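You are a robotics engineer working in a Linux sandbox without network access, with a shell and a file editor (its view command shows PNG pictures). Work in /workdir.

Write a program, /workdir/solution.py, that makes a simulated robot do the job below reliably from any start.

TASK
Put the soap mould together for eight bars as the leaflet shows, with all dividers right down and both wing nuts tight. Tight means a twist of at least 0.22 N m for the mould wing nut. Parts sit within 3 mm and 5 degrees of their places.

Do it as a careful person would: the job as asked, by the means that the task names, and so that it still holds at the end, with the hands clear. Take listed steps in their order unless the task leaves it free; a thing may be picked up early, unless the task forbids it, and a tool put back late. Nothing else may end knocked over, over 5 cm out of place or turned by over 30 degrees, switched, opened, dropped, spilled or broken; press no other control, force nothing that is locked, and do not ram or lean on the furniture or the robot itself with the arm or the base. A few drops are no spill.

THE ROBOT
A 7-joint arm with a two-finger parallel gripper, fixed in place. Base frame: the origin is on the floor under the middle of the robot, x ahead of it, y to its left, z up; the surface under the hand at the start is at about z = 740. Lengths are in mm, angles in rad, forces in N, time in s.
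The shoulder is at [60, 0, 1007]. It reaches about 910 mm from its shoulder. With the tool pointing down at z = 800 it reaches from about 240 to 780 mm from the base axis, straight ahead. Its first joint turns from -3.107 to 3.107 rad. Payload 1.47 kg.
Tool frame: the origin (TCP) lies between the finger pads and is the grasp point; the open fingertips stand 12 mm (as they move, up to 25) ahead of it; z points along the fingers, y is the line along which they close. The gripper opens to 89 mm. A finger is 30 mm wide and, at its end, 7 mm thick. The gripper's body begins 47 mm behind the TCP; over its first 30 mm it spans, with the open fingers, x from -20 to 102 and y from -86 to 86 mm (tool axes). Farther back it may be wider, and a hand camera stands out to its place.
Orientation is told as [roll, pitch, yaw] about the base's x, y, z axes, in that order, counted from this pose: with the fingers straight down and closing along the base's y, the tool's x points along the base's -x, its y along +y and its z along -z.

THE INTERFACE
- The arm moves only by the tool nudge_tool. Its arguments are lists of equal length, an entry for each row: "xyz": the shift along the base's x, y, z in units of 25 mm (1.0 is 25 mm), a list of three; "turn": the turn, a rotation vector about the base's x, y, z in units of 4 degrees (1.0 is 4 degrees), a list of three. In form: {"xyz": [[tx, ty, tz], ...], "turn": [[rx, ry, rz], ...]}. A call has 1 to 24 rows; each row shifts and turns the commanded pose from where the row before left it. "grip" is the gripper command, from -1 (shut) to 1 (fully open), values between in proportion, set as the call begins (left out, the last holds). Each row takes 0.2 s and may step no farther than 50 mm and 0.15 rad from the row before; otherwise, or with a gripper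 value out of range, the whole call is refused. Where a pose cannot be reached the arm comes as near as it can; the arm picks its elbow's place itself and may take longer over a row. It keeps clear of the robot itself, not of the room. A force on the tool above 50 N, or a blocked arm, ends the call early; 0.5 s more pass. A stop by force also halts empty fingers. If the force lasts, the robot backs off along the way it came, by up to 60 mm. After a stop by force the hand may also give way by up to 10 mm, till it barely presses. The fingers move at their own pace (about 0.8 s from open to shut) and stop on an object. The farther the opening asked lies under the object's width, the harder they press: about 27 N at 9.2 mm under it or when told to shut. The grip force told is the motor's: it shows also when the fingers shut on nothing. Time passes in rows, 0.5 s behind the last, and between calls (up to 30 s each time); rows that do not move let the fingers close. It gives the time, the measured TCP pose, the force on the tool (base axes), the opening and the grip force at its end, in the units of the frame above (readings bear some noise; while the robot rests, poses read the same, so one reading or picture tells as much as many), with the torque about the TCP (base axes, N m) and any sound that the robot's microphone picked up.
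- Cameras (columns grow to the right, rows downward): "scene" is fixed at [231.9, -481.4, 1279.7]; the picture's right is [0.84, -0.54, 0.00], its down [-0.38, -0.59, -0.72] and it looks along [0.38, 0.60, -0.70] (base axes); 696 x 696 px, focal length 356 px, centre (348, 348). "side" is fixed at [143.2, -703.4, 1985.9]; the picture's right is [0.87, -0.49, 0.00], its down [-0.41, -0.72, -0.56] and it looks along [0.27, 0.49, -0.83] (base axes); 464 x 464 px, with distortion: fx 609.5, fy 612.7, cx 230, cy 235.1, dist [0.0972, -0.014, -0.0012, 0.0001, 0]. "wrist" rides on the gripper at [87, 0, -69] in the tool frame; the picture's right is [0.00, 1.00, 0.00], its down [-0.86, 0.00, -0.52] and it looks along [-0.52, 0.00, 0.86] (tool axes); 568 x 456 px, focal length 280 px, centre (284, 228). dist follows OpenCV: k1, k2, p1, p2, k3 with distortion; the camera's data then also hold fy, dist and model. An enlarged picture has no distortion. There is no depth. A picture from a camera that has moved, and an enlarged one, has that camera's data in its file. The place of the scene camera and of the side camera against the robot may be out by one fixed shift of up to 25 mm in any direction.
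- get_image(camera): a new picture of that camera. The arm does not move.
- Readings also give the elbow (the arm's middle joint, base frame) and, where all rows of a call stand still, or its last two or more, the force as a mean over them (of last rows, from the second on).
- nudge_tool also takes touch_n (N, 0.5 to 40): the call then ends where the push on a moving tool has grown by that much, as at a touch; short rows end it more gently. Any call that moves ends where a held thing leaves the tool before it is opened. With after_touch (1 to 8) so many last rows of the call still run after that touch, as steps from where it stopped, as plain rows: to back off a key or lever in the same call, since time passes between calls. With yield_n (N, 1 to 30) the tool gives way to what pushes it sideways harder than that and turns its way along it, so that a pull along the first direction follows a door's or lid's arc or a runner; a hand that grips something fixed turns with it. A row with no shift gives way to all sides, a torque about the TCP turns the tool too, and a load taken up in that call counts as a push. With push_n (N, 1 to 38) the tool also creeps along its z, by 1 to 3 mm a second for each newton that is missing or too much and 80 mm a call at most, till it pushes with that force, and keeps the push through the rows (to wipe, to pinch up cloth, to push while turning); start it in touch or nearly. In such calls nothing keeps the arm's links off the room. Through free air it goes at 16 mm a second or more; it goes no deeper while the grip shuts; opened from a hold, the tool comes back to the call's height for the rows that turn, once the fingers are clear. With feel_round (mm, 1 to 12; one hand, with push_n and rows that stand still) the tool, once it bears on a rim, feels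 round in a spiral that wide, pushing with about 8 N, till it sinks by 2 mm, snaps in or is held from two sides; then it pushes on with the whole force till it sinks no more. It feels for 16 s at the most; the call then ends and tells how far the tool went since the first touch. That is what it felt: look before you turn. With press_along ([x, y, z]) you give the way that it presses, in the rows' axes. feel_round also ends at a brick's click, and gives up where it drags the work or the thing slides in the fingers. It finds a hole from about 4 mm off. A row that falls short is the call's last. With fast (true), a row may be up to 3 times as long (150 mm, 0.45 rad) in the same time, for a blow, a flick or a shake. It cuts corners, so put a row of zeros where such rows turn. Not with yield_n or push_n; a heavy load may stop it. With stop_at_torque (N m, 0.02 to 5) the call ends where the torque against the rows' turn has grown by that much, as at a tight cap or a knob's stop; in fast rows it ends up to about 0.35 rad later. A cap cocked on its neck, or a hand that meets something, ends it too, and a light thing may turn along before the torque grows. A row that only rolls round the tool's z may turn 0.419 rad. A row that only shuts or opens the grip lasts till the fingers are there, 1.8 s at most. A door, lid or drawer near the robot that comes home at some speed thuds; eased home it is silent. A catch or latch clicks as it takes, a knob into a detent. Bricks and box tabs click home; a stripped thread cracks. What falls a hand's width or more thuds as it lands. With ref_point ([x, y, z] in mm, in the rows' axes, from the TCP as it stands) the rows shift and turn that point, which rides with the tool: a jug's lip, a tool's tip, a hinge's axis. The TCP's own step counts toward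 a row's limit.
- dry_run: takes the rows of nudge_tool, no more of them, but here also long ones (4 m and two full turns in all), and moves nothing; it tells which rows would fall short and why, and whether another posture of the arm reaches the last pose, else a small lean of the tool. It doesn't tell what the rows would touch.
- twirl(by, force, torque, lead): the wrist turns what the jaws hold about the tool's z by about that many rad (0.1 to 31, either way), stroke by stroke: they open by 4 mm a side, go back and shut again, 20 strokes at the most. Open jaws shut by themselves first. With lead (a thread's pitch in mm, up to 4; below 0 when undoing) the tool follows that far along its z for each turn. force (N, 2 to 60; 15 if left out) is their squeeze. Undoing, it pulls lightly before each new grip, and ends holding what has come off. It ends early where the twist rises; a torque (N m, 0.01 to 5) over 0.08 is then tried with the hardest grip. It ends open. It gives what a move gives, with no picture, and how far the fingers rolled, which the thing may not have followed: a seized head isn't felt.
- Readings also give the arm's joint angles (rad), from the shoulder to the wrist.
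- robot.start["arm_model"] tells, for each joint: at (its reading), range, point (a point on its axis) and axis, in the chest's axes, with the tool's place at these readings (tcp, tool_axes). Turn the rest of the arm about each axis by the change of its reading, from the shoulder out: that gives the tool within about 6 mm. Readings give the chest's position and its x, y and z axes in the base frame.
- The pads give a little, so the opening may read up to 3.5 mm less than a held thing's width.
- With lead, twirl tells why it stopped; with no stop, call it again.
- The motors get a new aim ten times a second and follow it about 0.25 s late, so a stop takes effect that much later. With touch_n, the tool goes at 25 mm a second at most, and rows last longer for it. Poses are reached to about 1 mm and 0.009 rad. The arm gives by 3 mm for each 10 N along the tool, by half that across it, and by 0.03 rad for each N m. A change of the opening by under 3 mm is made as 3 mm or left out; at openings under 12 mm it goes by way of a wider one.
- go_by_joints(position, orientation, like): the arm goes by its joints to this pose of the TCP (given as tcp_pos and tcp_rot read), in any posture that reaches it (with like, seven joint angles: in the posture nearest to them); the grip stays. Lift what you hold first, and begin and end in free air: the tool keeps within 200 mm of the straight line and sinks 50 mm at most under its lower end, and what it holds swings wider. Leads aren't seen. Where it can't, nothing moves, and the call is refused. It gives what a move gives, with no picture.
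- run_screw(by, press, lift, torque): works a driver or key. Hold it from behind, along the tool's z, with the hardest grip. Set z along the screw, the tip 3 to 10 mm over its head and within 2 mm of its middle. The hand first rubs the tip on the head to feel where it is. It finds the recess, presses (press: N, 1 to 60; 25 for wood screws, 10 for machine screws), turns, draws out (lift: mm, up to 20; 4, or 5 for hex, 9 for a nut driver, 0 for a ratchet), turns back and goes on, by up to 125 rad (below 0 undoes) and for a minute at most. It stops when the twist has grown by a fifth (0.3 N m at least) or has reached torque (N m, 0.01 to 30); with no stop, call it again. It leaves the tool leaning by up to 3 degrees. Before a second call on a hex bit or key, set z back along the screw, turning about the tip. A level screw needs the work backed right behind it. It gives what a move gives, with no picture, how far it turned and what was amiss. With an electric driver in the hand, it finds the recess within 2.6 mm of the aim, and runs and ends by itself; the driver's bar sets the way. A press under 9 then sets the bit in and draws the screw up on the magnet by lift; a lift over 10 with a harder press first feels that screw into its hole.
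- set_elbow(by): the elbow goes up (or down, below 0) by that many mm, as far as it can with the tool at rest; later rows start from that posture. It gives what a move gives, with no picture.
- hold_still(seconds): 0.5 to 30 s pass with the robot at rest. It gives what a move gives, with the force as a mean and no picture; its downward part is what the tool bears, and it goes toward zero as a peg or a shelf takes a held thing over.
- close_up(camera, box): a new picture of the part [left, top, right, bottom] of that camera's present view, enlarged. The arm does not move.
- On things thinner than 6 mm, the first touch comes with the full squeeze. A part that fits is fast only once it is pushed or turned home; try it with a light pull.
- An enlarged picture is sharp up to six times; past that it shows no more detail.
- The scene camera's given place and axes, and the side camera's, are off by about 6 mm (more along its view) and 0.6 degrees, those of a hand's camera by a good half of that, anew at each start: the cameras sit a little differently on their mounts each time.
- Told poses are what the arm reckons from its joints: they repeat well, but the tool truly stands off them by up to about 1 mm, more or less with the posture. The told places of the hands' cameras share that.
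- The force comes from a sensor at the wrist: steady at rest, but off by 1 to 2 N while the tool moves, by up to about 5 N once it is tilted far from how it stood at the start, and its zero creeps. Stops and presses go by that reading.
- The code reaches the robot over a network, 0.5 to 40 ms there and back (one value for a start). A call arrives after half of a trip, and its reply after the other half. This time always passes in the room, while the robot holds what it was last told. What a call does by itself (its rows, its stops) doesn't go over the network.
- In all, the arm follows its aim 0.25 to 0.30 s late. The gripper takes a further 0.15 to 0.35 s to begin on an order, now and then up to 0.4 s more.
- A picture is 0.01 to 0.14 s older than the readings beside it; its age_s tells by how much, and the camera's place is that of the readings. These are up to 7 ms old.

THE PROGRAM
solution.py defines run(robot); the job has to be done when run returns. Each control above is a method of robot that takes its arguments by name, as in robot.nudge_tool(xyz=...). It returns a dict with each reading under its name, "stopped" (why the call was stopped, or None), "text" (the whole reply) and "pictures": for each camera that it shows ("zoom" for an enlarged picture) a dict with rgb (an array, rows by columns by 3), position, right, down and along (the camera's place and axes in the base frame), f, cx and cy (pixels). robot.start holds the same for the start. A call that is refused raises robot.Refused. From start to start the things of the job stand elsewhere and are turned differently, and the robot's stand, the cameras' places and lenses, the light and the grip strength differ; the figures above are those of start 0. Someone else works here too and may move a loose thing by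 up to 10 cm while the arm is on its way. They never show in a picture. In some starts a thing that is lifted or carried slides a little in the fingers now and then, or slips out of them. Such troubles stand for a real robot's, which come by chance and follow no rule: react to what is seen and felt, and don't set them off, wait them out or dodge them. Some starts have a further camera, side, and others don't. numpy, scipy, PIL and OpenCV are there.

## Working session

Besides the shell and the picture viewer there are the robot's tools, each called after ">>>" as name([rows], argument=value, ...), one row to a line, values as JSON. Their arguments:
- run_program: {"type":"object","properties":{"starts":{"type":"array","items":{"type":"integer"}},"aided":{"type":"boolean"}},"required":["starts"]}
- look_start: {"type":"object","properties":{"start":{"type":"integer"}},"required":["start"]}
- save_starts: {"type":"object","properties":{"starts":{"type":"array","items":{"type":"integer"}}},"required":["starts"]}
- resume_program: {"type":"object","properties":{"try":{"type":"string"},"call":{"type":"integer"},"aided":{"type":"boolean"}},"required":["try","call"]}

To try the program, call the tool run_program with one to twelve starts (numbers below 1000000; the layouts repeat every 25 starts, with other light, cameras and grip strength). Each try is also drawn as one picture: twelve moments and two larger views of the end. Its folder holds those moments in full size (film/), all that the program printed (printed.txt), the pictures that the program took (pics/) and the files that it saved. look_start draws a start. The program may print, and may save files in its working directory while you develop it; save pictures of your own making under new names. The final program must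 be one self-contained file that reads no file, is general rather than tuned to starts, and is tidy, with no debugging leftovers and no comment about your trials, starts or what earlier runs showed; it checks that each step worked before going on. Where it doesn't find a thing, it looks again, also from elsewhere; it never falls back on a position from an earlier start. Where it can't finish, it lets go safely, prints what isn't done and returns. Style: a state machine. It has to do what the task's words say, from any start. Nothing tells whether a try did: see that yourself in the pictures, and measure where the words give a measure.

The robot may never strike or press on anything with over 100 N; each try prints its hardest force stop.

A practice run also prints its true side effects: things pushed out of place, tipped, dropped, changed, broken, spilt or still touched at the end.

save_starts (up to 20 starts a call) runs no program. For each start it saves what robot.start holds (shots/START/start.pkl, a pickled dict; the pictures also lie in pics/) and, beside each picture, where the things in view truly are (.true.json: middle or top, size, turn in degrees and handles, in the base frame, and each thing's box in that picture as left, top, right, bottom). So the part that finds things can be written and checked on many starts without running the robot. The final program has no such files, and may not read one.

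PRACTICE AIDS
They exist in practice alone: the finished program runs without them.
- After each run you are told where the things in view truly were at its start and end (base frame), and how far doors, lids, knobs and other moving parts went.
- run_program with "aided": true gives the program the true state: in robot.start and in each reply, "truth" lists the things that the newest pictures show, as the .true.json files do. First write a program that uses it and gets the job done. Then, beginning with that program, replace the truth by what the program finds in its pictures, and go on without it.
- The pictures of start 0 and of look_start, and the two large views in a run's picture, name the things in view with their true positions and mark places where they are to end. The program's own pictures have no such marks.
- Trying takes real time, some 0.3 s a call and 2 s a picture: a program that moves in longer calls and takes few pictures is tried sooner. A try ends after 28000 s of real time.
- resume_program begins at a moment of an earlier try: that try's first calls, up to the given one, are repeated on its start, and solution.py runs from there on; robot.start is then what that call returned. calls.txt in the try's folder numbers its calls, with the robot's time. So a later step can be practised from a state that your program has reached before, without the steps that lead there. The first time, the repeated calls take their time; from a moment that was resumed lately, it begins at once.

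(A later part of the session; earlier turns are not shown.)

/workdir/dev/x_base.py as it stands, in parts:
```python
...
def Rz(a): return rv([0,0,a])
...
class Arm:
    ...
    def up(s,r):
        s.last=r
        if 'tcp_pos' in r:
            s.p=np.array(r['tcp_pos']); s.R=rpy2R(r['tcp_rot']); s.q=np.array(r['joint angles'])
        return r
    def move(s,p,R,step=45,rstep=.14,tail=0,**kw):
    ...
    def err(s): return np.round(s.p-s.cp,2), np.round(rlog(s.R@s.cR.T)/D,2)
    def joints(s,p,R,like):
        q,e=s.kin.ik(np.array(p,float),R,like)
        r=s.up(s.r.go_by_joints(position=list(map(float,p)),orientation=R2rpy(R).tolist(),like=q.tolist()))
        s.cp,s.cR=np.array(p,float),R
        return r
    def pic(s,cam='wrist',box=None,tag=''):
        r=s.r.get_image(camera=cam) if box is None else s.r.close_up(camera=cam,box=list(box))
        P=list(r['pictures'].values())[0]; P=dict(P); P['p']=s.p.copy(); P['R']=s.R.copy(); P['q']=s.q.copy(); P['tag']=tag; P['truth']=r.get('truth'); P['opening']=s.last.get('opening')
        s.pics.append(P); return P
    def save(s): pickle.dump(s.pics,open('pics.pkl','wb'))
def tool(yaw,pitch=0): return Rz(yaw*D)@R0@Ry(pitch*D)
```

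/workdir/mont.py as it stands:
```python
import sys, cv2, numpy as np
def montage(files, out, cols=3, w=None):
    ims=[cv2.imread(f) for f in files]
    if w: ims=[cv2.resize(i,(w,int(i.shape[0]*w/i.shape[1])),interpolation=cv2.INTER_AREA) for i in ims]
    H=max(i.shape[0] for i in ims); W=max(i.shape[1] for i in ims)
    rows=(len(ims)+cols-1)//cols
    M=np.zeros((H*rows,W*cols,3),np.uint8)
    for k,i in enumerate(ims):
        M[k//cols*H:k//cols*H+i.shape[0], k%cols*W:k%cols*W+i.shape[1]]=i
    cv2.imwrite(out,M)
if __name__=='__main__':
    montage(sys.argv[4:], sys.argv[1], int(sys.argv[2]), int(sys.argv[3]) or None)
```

>>> run_program(starts=[0])

```text
start 0: the program ran to its end; ended at 52 s after 43 calls; force stops 0; side effects: none; picture: runs/003_start0/film.png
truly, at the start (base frame, mm): soap mould base middle [529.0, 79.0, 786.0], turned -11.0 degrees; long mould side middle [409.0, 455.0, 772.0], turned -46.0 degrees; long mould side middle [627.0, 248.0, 768.0], turned 178.0 degrees; short mould end middle [535.0, -137.0, 771.0], turned -180.0 degrees; short mould end middle [535.0, -313.0, 771.0], turned 0.0 degrees; long divider middle [535.0, 382.0, 771.0], turned -90.0 degrees; cross divider middle [535.0, -181.0, 771.0], turned 0.0 degrees; cross divider middle [535.0, -225.0, 771.0], turned 0.0 degrees; cross divider middle [535.0, -269.0, 771.0], turned 0.0 degrees; teal clamp bar middle [742.0, 292.0, 750.0], turned -3.0 degrees; teal clamp bar middle [740.0, -289.0, 750.0], turned 76.0 degrees; mould wing nut middle [533.0, -462.0, 748.0], turned 54.0 degrees; mould wing nut middle [550.0, -377.0, 748.0], turned -15.0 degrees
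truly, at the end (base frame, mm): soap mould base middle [529.0, 79.0, 786.0], turned -11.0 degrees; long mould side middle [409.0, 455.0, 772.0], turned -46.0 degrees; long mould side middle [627.0, 248.0, 768.0], turned 178.0 degrees; short mould end middle [535.0, -137.0, 771.0], turned -180.0 degrees; short mould end middle [535.0, -313.0, 771.0], turned 0.0 degrees; long divider middle [535.0, 382.0, 771.0], turned -90.0 degrees; cross divider middle [535.0, -181.0, 771.0], turned 0.0 degrees; cross divider middle [535.0, -225.0, 771.0], turned 0.0 degrees; cross divider middle [535.0, -269.0, 771.0], turned 0.0 degrees; teal clamp bar middle [742.0, 292.0, 750.0], turned -3.0 degrees; teal clamp bar middle [740.0, -289.0, 750.0], turned 76.0 degrees; mould wing nut middle [533.0, -462.0, 748.0], turned 54.0 degrees; mould wing nut middle [550.0, -377.0, 748.0], turned -15.0 degrees
.01] None
26.1 (array([-0.9,  0.3, -0.2]), array([-0.18, -0.02, -0.09])) [-0.094  0.058  0.269  2.087 -0.023  1.     0.38 ] [0.3, -0.3, 0.0] [0.05, 0.06, -0.01] None
29.5 (array([-1. ,  0.2, -0.4]), array([ 0.07, -0.25, -0.01])) [-0.124  0.056  0.297  2.091 -0.019  0.993 -1.197] [0.2, -0.1, -0.2] [0.02, 0.05, 0.0] None
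32.3 (array([-0.5,  0.5, -0.3]), array([-0.1 ,  0.06,  0.09])) [-0.147  0.061  0.321  2.084 -0.024  1.002 -2.433] [-0.1, -0.1, 0.0] [0.01, -0.01, -0.01] None
35.4 (array([-0.5,  0.2, -0.4]), array([ 0.14,  0.12, -0.04])) [-0.255 -0.01   0.208  2.185  0.658  0.995 -1.801] [-0.3, 0.2, -0.2] [-0.01, -0.06, -0.06] None
38.8 (array([-1. ,  0.4, -0.5]), array([ 0.22,  0.08, -0.26])) [-0.794 -0.414  1.037  2.531  0.332  0.351  0.206] [0.2, -0.1, 0.1] [0.02, 0.04, 0.03] None
42.2 (array([-0.6,  0.2,  0. ]), array([ 0.14,  0.12, -0.08])) [-1.637 -0.96   1.599  1.806  0.429  1.414  1.609] [0.1, 0.0, 0.0] [-0.01, 0.02, 0.02] None
(456, 568, 3) 560.6 568.0 456.0 0.470289945602417
(456, 568, 3) 280.3 284.0 228.0
(456, 568, 3) 426.1 335.7 194.6
[0.3, 0, 0] 43.1 [528.3  79.2 949.9] (array([-1. ,  0.2, -0.1]), array([ 0.14,  0.12, -0.08]))
[0.3, 0, 0] 43.9 [528.3  79.2 950. ] (array([-1.3,  0.2,  0. ]), array([ 0.14,  0.12, -0.08]))
[0.3, 0, 0] 44.7 [529.1  78.4 950. ] (array([-0.8, -0.6,  0. ]), array([ 0.14,  0.12, -0.08]))
[0, 0.2, 0] 45.5 [529.6  79.6 950. ] (array([-0.3,  0.4,  0. ]), array([ 0.14,  0.12, -0.08]))
[0, 0.2, 0] 46.2 [529.5  79.5 949.9] (array([-0.4,  0.1, -0.1]), array([ 0.14,  0.12, -0.08]))
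[-1, 0, 0] 47.0 [528.1  79.  950.1] (array([-0.8, -0.4,  0.1]), array([ 0.14,  0.12, -0.08]))
[0, 0, -0.5] 47.8 [528.3  79.2 949. ] (array([-0.6, -0.2, -0.5]), array([ 0.14,  0.12, -0.08]))
[0, 0, -0.5] 48.5 [528.3  79.2 949. ] (array([-0.6, -0.2,  0. ]), array([ 0.14,  0.12, -0.08]))
0.1 49.3 [0.003, 0.539, 1.379] (array([-0.6, -0.2,  0. ]), array([ 0.14,  0.12, -0.18]))
0.1 50.1 [0.003, 0.539, 1.379] (array([-0.6, -0.2,  0. ]), array([ 0.14,  0.12, -0.28]))
0.1 50.8 [0.003, 0.539, 1.379] (array([-0.6, -0.2,  0. ]), array([ 0.14,  0.12, -0.38]))
-0.3 51.6 [0.003, 0.539, 1.379] (array([-0.6, -0.2,  0. ]), array([ 0.14,  0.12, -0.08]))
{'stopped': None, 'text': 'would fall short: row 1 (row 1: the arm is stretched; short by 323.0 mm and 0.0 rad; no clear posture reaches the last pose from here)', 'would fall short': 'row 1 (row 1: the arm is stretched; short by 323.0 mm and 0.0 rad; no clear posture reaches the last pose from here)', 'pictures': {}}
```

```bash
cd /workdir; cat runs/003_start0/printed.txt | head -50; head -8 runs/003_start0/calls.txt | cut -c1-200; ls runs/003_start0 runs/003_start0/pics | head -30; python3 mont.py tmp/a.png 3 0 $(ls runs/003_start0/pics/*wrist.png | sed -n '3,11p')
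```

```text
t: 1.0
tcp_pos: [446.7, 119.3, 1035.8]
tcp_rot: [0.0, 0.0, 0.0]
force: [-0.1, -0.1, -0.2]
wrist_torque: [0.0, 0.0, 0.0]
opening: 88.8
gripper_force: 0.1
joint angles: [1.653, -0.646, -1.044, 2.07, -0.552, 1.454, -2.36]
elbow: [118.2, -151.0, 1256.9]
joints allow a turn about the tool's z of: [5.76, -1.222]
chest position: [-0.1, -0.1, 1007.0]
chest axes: [[1.0, 0.0, 0.0], [0.0, 1.0, 0.0], [0.0, 0.0, 1.0]] ['stopped', 'text', 't', 'tcp_pos', 'tcp_rot', 'force', 'wrist_torque', 'opening', 'gripper_force', 'joint angles', 'elbow', "joints allow a turn about the tool's z of", 'chest position', 'chest axes', 'pictures'] [] 0.5970625877380371
t: 4.6
tcp_pos: [479.7, 60.0, 1079.8]
tcp_rot: [-0.002, 0.539, 3.14]
force: [0.2, -0.4, 0.3]
wrist_torque: [0.04, 0.05, 0.03]
opening: 88.8
gripper_force: 0.1
joint angles: [0.052, -0.585, 0.105, 2.452, -0.031, 0.737, 0.175]
elbow: [-58.0, -0.9, 1280.0]
chest position: [-0.1, -0.1, 1007.0]
chest axes: [[1.0, 0.0, 0.0], [0.0, 1.0, 0.0], [0.0, 0.0, 1.0]] (array([-0.3,  0. , -0.2]), array([ 0.1 ,  0.12, -0.03]))
taken 0.5349514484405518
7.4 (array([-0.4, -0.2, -0.1]), array([0.1 , 0.  , 0.09])) [ 0.08  -0.108 -0.733  1.979  0.342  0.838 -0.845] [0.0, 0.0, 0.1] [-0.01, 0.01, 0.01]
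10.0 (array([-0.8,  0.2, -0.7]), array([-0.  ,  0.12,  0.09])) [ 0.079 -0.438  0.068  2.351 -0.072  0.695  0.19 ] [0.4, -0.3, 0.3] [0.04, 0.08, 0.02]
12.6 (array([-0.5,  0.1, -0.5]), array([-0.  ,  0.  ,  0.09])) [ 0.204  0.136  0.653  1.74  -0.578  0.988  1.086] [0.4, 0.1, 0.0] [-0.01, 0.05, 0.0]
15.3 (array([-0.6, -0.4, -0.5]), array([-0.19, -0.08, -0.09])) [-0.141  0.059  0.316  2.086 -0.028  1.     0.382] [0.3, 0.1, 0.0] [-0.01, 0.04, 0.0] None
18.7 (array([-0.3,  0.3, -0.2]), array([-0.16, -0.2 ,  0.01])) [-0.084  0.058  0.257  2.087 -0.021  0.997  1.948] [0.2, -0.6, 0.0] [0.09, 0.04, 0.0] None
21.3 (array([-0.2,  0.3, -0.3]), array([-0.31,  0.01, -0.06])) [-0.045  0.059  0.218  2.084 -0.023  1.     2.979] [-0.3, -0.2, 0.1] [0.02, -0.05, -0.01] None
26.1 (array([-0.9,  0.3, -0.2]), array([-0.18, -0.02, -0.09])) [-0.094  0.058  0.269  2.087 -0.023  1.     0.38 ] [0.3, -0.3, 0.0] [0.05, 0.06, -0.01] None
29.5 (array([-1. ,  0.2, -0.4]), array([ 0.07, -0.25, -0.01])) [-0.124  0.056  0.297  2.091 -0.019  0.993 -1.197] [0.2, -0.1, -0.2] [0.02, 0.05, 0.0] None
32.3 (array([-0.5,  0.5, -0.3]), array([-0.1 ,  0.06,  0.09])) [-0.147  0.061  0.321  2.084 -0.024  1.002 -2.433] [-0.1, -0.1, 0.0] [0.01, -0.01, -0.01] None
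35.4 (array([-0.5,  0.2, -0.4]), array([ 0.14,  0.12, -0.04])) [-0.255 -0.01   0.208  2.185  0.658  0.995 -1.801] [-0.3, 0.2, -0.2] [-0.01, -0.06, -0.06] None
38.8 (array([-1. ,  0.4, -0.5]), array([ 0.22,  0.08, -0.26])) [-0.794 -0.414  1.037  2.531  0.332  0.351  0.206] [0.2, -0.1, 0.1] [0.02, 0.04, 0.03] None
42.2 (array([-0.6,  0.2,  0. ]), array([ 0.14,  0.12, -0.08])) [-1.637 -0.96   1.599  1.806  0.429  1.414  1.609] [0.1, 0.0, 0.0] [-0.01, 0.02, 0.02] None
(456, 568, 3) 560.6 568.0 456.0 0.470289945602417
(456, 568, 3) 280.3 284.0 228.0
(456, 568, 3) 426.1 335.7 194.6
[0.3, 0, 0] 43.1 [528.3  79.2 949.9] (array([-1. ,  0.2, -0.1]), array([ 0.14,  0.12, -0.08]))
[0.3, 0, 0] 43.9 [528.3  79.2 950. ] (array([-1.3,  0.2,  0. ]), array([ 0.14,  0.12, -0.08]))
[0.3, 0, 0] 44.7 [529.1  78.4 950. ] (array([-0.8, -0.6,  0. ]), array([ 0.14,  0.12, -0.08]))
[0, 0.2, 0] 45.5 [529.6  79.6 950. ] (array([-0.3,  0.4,  0. ]), array([ 0.14,  0.12, -0.08]))
[0, 0.2, 0] 46.2 [529.5  79.5 949.9] (array([-0.4,  0.1, -0.1]), array([ 0.14,  0.12, -0.08]))
[-1, 0, 0] 47.0 [528.1  79.  950.1] (array([-0.8, -0.4,  0.1]), array([ 0.14,  0.12, -0.08]))
[0, 0, -0.5] 47.8 [528.3  79.2 949. ] (array([-0.6, -0.2, -0.5]), array([ 0.14,  0.12, -0.08]))
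[0, 0, -0.5] 48.5 [528.3  79.2 949. ] (array([-0.6, -0.2,  0. ]), array([ 0.14,  0.12, -0.08]))
0.1 49.3 [0.003, 0.539, 1.379] (array([-0.6, -0.2,  0. ]), array([ 0.14,  0.12, -0.18]))
0.1 50.1 [0.003, 0.539, 1.379] (array([-0.6, -0.2,  0. ]), array([ 0.14,  0.12, -0.28]))
0.1 50.8 [0.003, 0.539, 1.379] (array([-0.6, -0.2,  0. ]), array([ 0.14,  0.12, -0.38]))
1 1.0 s nudge_tool
2 4.6 s go_by_joints
3 4.6 s get_image
4 7.4 s nudge_tool
5 7.5 s get_image
6 10.0 s nudge_tool
7 10.1 s get_image
8 12.6 s nudge_tool
runs/003_start0:
calls.txt
film
film.png
pics
pics.pkl
printed.txt
solution.py

runs/003_start0/pics:
000_scene.json
000_scene.png
000_side.json
000_side.png
000_wrist.json
000_wrist.png
003_wrist.json
003_wrist.png
006_wrist.json
006_wrist.png
008_wrist.json
008_wrist.png
011_wrist.json
011_wrist.png
013_wrist.json
013_wrist.png
016_wrist.json
016_wrist.png
018_wrist.json
018_wrist.png
```

View /workdir/tmp/a.png

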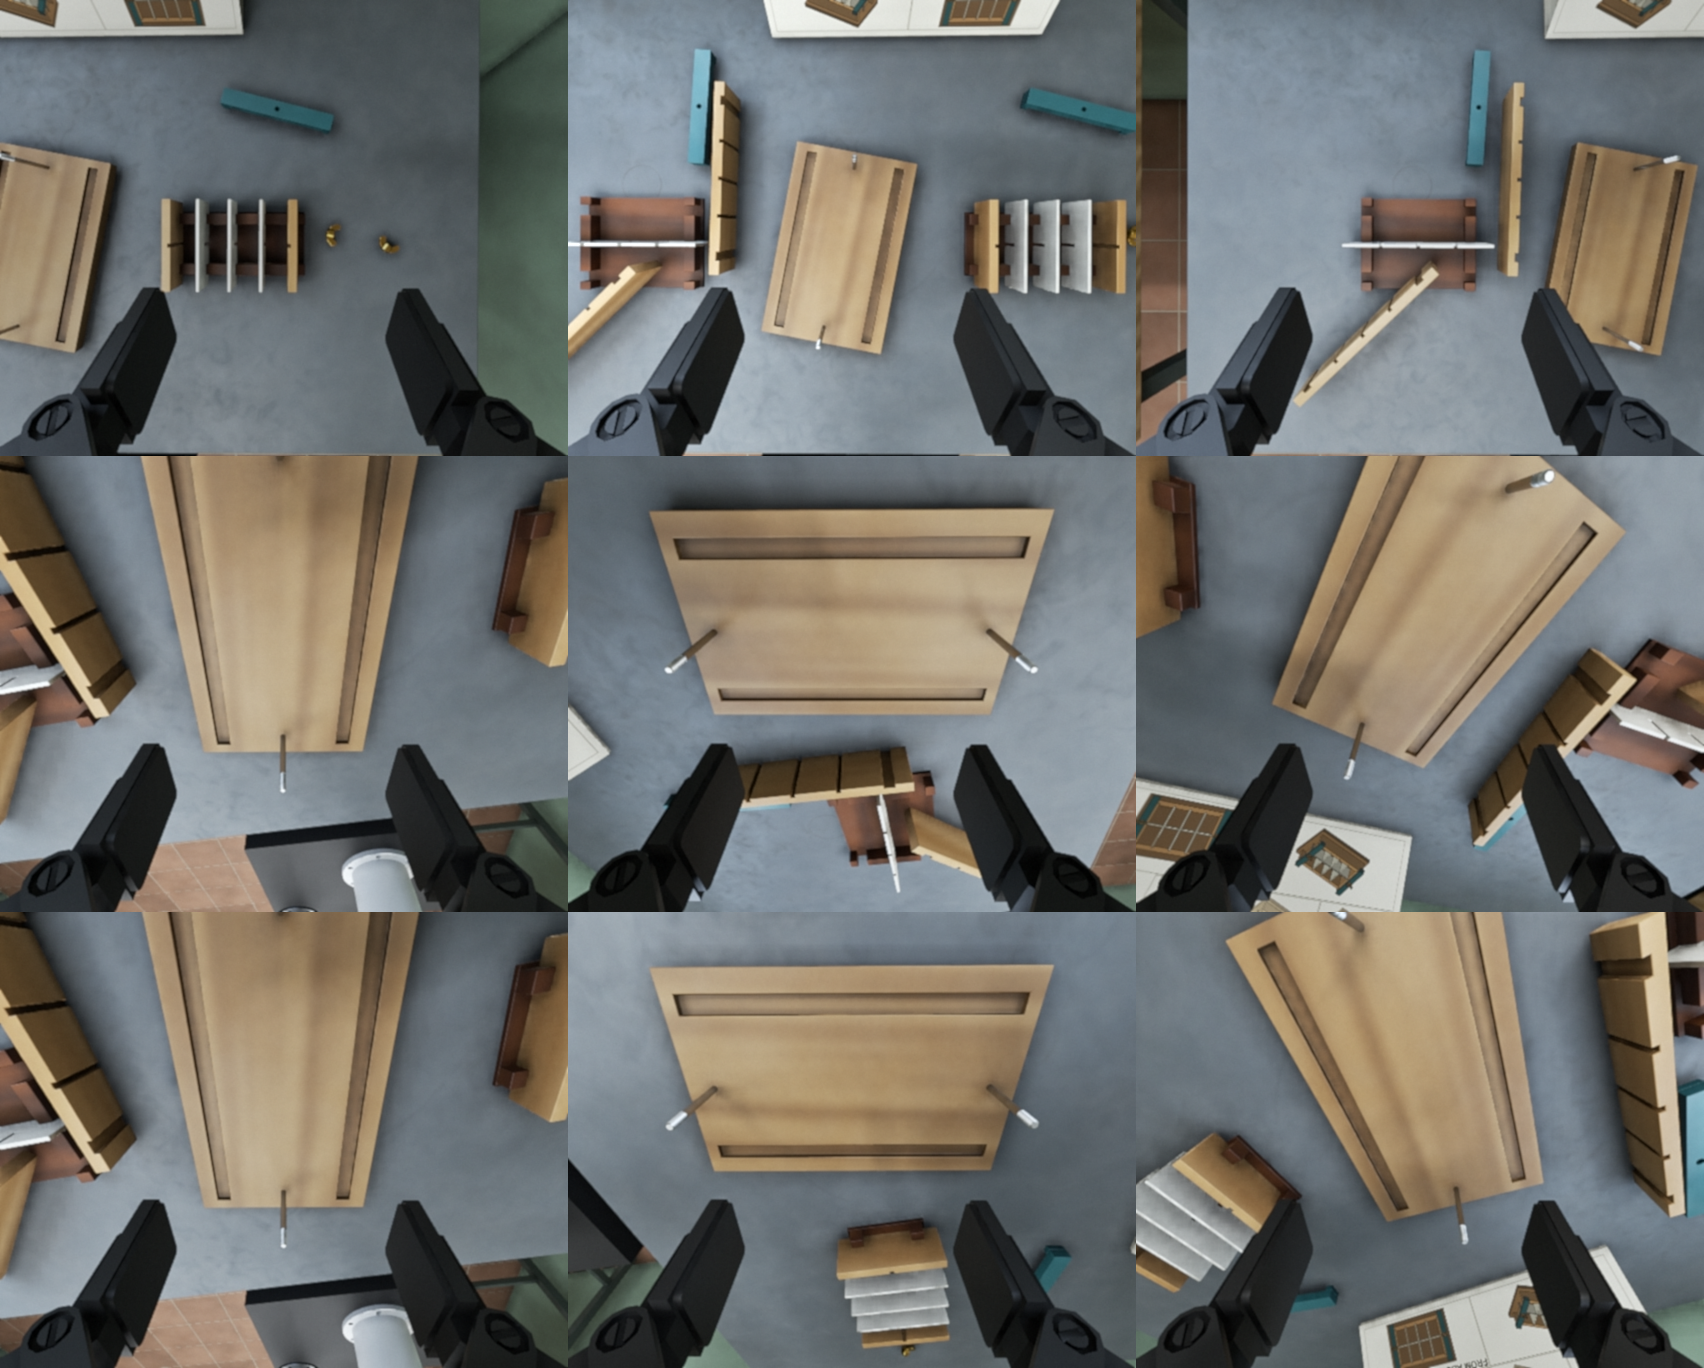

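```bash
cd /workdir; cat >> dev/x_base.py <<'EOF'
CAM=np.array([87,0,-69.]); TILT=31.12
def cam_at(a,c,yaw,pitch=TILT):
    R=tool(yaw,pitch); return a.move(np.array(c,float)-R@CAM,R,tail=2)
def zoom_at(a,X,k,tag,P=None):
    if P is None: P=a.pic(tag=tag+'_full')
    d=np.array(X,float)-P['position']; u=P['cx']+P['f']*d@P['right']/(d@P['along']); v=P['cy']+P['f']*d@P['down']/(d@P['along'])
    w,h=568/k/2,456/k/2
    u=min(max(u,w),568-w); v=min(max(v,h),456-h)
    a.pic(box=[round(u-w),round(v-h),round(u+w),round(v+h)],tag=tag); return P
EOF
cat > dev/x2.py <<'EOF'
def run(robot):
    a=Arm(robot)
    r=a.move(a.p+[0,0,50],a.R)
    r=a.joints([480,60,1080],tool(180,31),[0,0,0,1.5,0,1.5,0])
    B=lambda x,y,z: np.array([529,79,0])+Rz(-11*D)@[x,y,z]
    cam_at(a,B(-128,67,980),169); P=zoom_at(a,B(-128,72,758),6,'groove'); zoom_at(a,B(-120,40,758),3,'groove2',P)
    cam_at(a,B(0,0,1000),169); P=zoom_at(a,B(122,0,800),4,'stud'); zoom_at(a,B(0,67,758),6,'groove3',P)
    cam_at(a,[627-108,248,950],178); P=zoom_at(a,[627-108,252,796],6,'side_wide'); zoom_at(a,[627-52,250,796],6,'side_narrow',P)
    cam_at(a,[627,248,950],178); P=zoom_at(a,[627,248,796],6,'side_mid')
    cam_at(a,[535,382,950],178); P=zoom_at(a,[535,382,796],6,'ldiv')
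    cam_at(a,[620,382,950],178); P=zoom_at(a,[535,382,776],3,'ldiv2')
    cam_at(a,[742,292,1000],200); cam_at(a,[742,292,930],200); P=zoom_at(a,[742,292,760],6,'bar')
    cam_at(a,[742,292,1000],180)
    cam_at(a,[535,-137,1000],180)
    cam_at(a,[535,-137,950],180); P=zoom_at(a,[535,-137,796],6,'end');zoom_at(a,[535,-225,775],4,'cdiv',P)
    cam_at(a,[533,-462,950],180);cam_at(a,[533,-462,900],180); P=zoom_at(a,[533,-462,748],6,'nut'); zoom_at(a,[550,-377,748],6,'nut2',P)
    a.move([533,-462,900],tool(180,0))
    a.move([400,-200,900],tool(180,0))
    for g in (1,0.5,0,-0.5,-0.75,-1):
        r=a.move(a.cp,a.cR,grip=g,tail=5); print(g,r['t'],r['opening'],r['gripper_force']); a.pic(tag='grip%g'%g)
        S=robot.start['pictures']['scene']; d=a.p-S['position']; u=S['cx']+S['f']*d@S['right']/(d@S['along']); v=S['cy']+S['f']*d@S['down']/(d@S['along'])
        if g in(1,-1): a.pic('scene',box=[u-110,v-170,u+110,v+50],tag='gs')
    # finger tip height by touch
    for g in (-1,-0.5,0,1):
        a.move([400,-200,790],tool(180,0),grip=g,tail=5)
        r=a.move([400,-200,735],tool(180,0),step=2.5,touch_n=3); print(g,r['text'])
        r=a.up(robot.hold_still(seconds=0.5)); print(r['tcp_pos'],r['force'])
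        r=a.move(a.cp+[0,0,20],a.cR); print(a.err())
    a.move([400,-200,900],tool(180,0))
    a.save()
EOF
cat dev/x_base.py dev/x2.py > solution.py
```

```text
(no output)
```

>>> run_program(starts=[0])

```text
start 0: the program ran to its end; ended at 75 s after 71 calls; force stops 0; side effects: none; picture: runs/004_start0/film.png
truly, at the start (base frame, mm): soap mould base middle [529.0, 79.0, 786.0], turned -11.0 degrees; long mould side middle [409.0, 455.0, 772.0], turned -46.0 degrees; long mould side middle [627.0, 248.0, 768.0], turned 178.0 degrees; short mould end middle [535.0, -137.0, 771.0], turned -180.0 degrees; short mould end middle [535.0, -313.0, 771.0], turned 0.0 degrees; long divider middle [535.0, 382.0, 771.0], turned -90.0 degrees; cross divider middle [535.0, -181.0, 771.0], turned 0.0 degrees; cross divider middle [535.0, -225.0, 771.0], turned 0.0 degrees; cross divider middle [535.0, -269.0, 771.0], turned 0.0 degrees; teal clamp bar middle [742.0, 292.0, 750.0], turned -3.0 degrees; teal clamp bar middle [740.0, -289.0, 750.0], turned 76.0 degrees; mould wing nut middle [533.0, -462.0, 748.0], turned 54.0 degrees; mould wing nut middle [550.0, -377.0, 748.0], turned -15.0 degrees
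truly, at the end (base frame, mm): soap mould base middle [529.0, 79.0, 786.0], turned -11.0 degrees; long mould side middle [409.0, 455.0, 772.0], turned -46.0 degrees; long mould side middle [627.0, 248.0, 768.0], turned 178.0 degrees; short mould end middle [535.0, -137.0, 771.0], turned -180.0 degrees; short mould end middle [535.0, -313.0, 771.0], turned 0.0 degrees; long divider middle [535.0, 382.0, 771.0], turned -90.0 degrees; cross divider middle [535.0, -181.0, 771.0], turned 0.0 degrees; cross divider middle [535.0, -225.0, 771.0], turned 0.0 degrees; cross divider middle [535.0, -269.0, 771.0], turned 0.0 degrees; teal clamp bar middle [742.0, 292.0, 750.0], turned -3.0 degrees; teal clamp bar middle [740.0, -289.0, 750.0], turned 76.0 degrees; mould wing nut middle [533.0, -462.0, 748.0], turned 54.0 degrees; mould wing nut middle [550.0, -377.0, 748.0], turned -15.0 degrees
per_force: 21.7
joint angles: [-2.611, -0.342, 2.145, 2.494, 0.585, 0.534, -0.956]
elbow: [190.1, 24.9, 1273.2]
joints allow a turn about the tool's z of: [4.363, -2.269]
chest position: [-0.1, -0.1, 1007.0]
chest axes: [[1.0, 0.0, 0.0], [0.0, 1.0, 0.0], [0.0, 0.0, 1.0]]
stopped in row 12: the force on the tool changed by as much as was asked; the commanded pose now lies on the row's line, as far along as the tool got
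[400.4, -200.0, 764.4] [0.1, -0.1, 0.5]
(array([-0.3,  0. ,  0. ]), array([0., 0., 0.]))
-0.5 t: 57.9
tcp_pos: [400.1, -199.5, 765.1]
tcp_rot: [0.0, -0.002, 3.14]
force: [0.1, 0.0, 1.2]
wrist_torque: [0.02, 0.01, 0.0]
opening: 22.0
gripper_force: 0.0
joint angles: [-2.595, -0.344, 2.129, 2.496, 0.59, 0.538, -0.96]
elbow: [190.1, 27.1, 1273.9]
joints allow a turn about the tool's z of: [4.363, -2.269]
chest position: [-0.1, -0.1, 1007.0]
chest axes: [[1.0, 0.0, 0.0], [0.0, 1.0, 0.0], [0.0, 0.0, 1.0]]
stopped in row 12: the force on the tool changed by as much as was asked; the commanded pose now lies on the row's line, as far along as the tool got
[399.4, -200.4, 765.2] [0.0, -0.3, 0.4]
(array([ 0.3, -0.3,  0.2]), array([-0.  , -0.11,  0.  ]))
0 t: 64.5
tcp_pos: [399.4, -200.7, 763.7]
tcp_rot: [0.0, -0.002, 3.142]
force: [0.3, 0.2, 0.8]
wrist_torque: [0.0, 0.01, -0.01]
opening: 44.0
gripper_force: 0.1
joint angles: [-2.595, -0.353, 2.129, 2.494, 0.609, 0.538, -0.977]
elbow: [192.0, 28.2, 1272.0]
joints allow a turn about the tool's z of: [4.363, -2.269]
chest position: [-0.1, -0.1, 1007.0]
chest axes: [[1.0, 0.0, 0.0], [0.0, 1.0, 0.0], [0.0, 0.0, 1.0]]
stopped in row 12: the force on the tool changed by as much as was asked; the commanded pose now lies on the row's line, as far along as the tool got
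[399.3, -200.7, 763.7] [0.4, 0.0, 0.4]
(array([-0.5,  0.3, -0.6]), array([-0.  , -0.  , -0.11]))
1 t: 72.0
tcp_pos: [399.7, -200.7, 752.3]
tcp_rot: [0.0, 0.007, 3.141]
force: [0.0, 0.3, 0.4]
wrist_torque: [-0.02, 0.02, 0.0]
opening: 88.8
gripper_force: 0.3
joint angles: [-2.639, -0.389, 2.185, 2.491, 0.689, 0.515, -1.035]
elbow: [203.0, 30.1, 1267.0]
joints allow a turn about the tool's z of: [4.363, -2.269]
chest position: [-0.1, -0.1, 1007.0]
chest axes: [[1.0, 0.0, 0.0], [0.0, 1.0, 0.0], [0.0, 0.0, 1.0]]
stopped in row 17: the force on the tool changed by as much as was asked; the commanded pose now lies on the row's line, as far along as the tool got
[400.3, -199.5, 752.4] [0.0, -0.1, 0.5]
(array([0.7, 1.1, 0.3]), array([-0.  , -0.11,  0.  ]))
```

```bash
cd /workdir; head -8 runs/004_start0/printed.txt; cat > pk.py <<'EOF'
import pickle, sys, cv2, numpy as np
def mont(ims,out,cols=3,labels=None):
    H=max(i.shape[0] for i in ims); W=max(i.shape[1] for i in ims)
    rows=(len(ims)+cols-1)//cols
    M=np.zeros((H*rows,W*cols,3),np.uint8)
    for k,i in enumerate(ims):
        i=np.ascontiguousarray(i[...,::-1])
        if labels: cv2.putText(i,str(labels[k]),(5,18),0,.6,(0,255,255),1)
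        M[k//cols*H:k//cols*H+i.shape[0], k%cols*W:k%cols*W+i.shape[1]]=i
    cv2.imwrite(out,M)
if __name__=='__main__':
    P=pickle.load(open(sys.argv[1]+'/pics.pkl','rb'))
    if len(sys.argv)==2: print([(i,p['tag']) for i,p in enumerate(P)])
    else:
        ids=[int(x) for x in sys.argv[3:]]
        mont([P[i]['rgb'] for i in ids],'tmp/a.png',int(sys.argv[2]),[f"{i} {P[i]['tag']}" for i in ids])
EOF
python3 pk.py runs/004_start0; python3 pk.py runs/004_start0 3 1 4 7 8 12 14 16 18 21
```

```text
1 34.9 88.8 0.1
0.5 37.4 66.8 0.1
0 39.6 44.0 0.1
-0.5 41.8 22.0 0.1
-0.75 44.0 10.8 0.1
-1 46.0 0.0 21.7
-1 t: 51.4
tcp_pos: [400.6, -200.1, 764.4]
[(0, 'groove_full'), (1, 'groove'), (2, 'groove2'), (3, 'stud_full'), (4, 'stud'), (5, 'groove3'), (6, 'side_wide_full'), (7, 'side_wide'), (8, 'side_narrow'), (9, 'side_mid_full'), (10, 'side_mid'), (11, 'ldiv_full'), (12, 'ldiv'), (13, 'ldiv2_full'), (14, 'ldiv2'), (15, 'bar_full'), (16, 'bar'), (17, 'end_full'), (18, 'end'), (19, 'cdiv'), (20, 'nut_full'), (21, 'nut'), (22, 'nut2'), (23, 'grip1'), (24, 'gs'), (25, 'grip0.5'), (26, 'grip0'), (27, 'grip-0.5'), (28, 'grip-0.75'), (29, 'grip-1'), (30, 'gs')]
```

View /workdir/tmp/a.png

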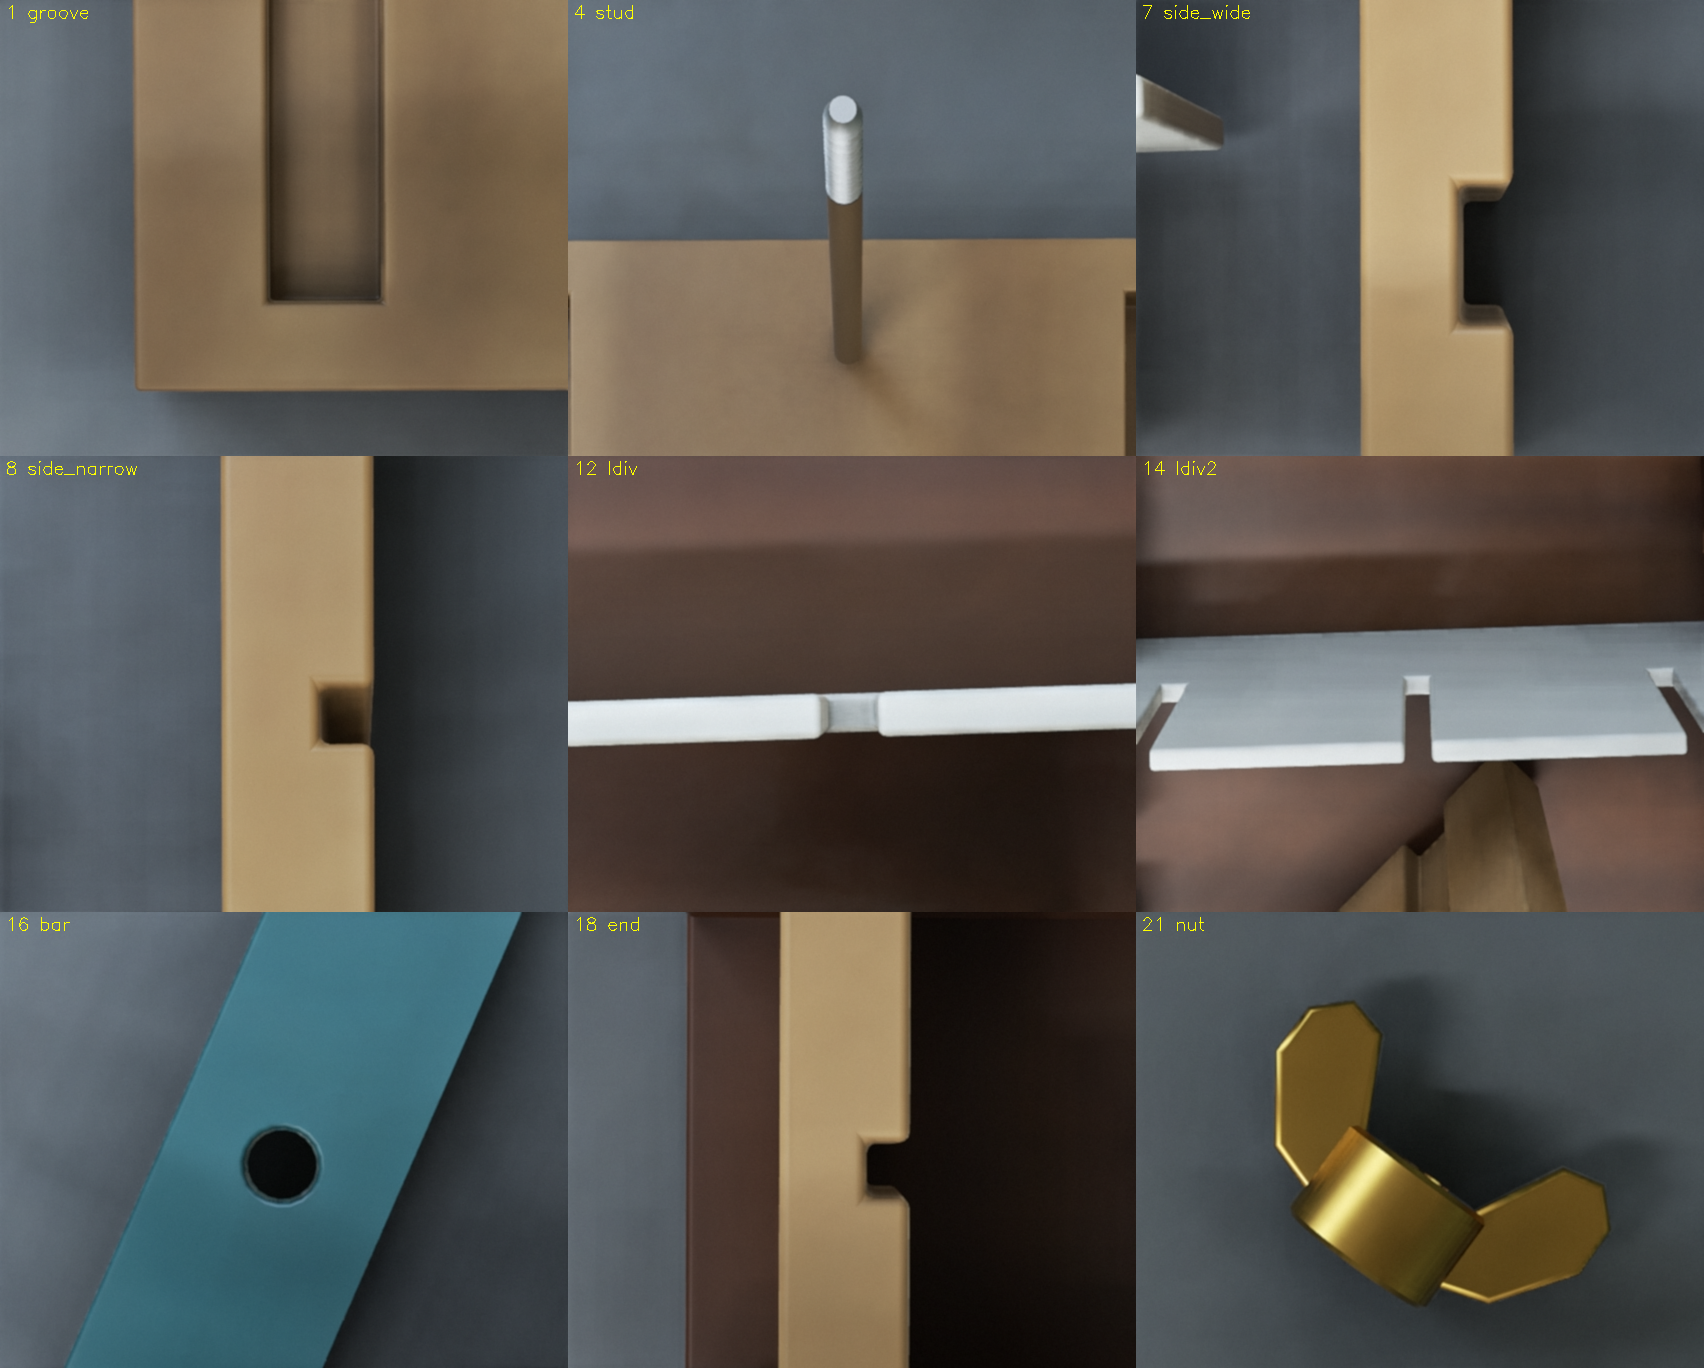

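```bash
cd /workdir; python3 pk.py runs/004_start0 3 24 30 22 26 28 29
```

```text
(no output)
```

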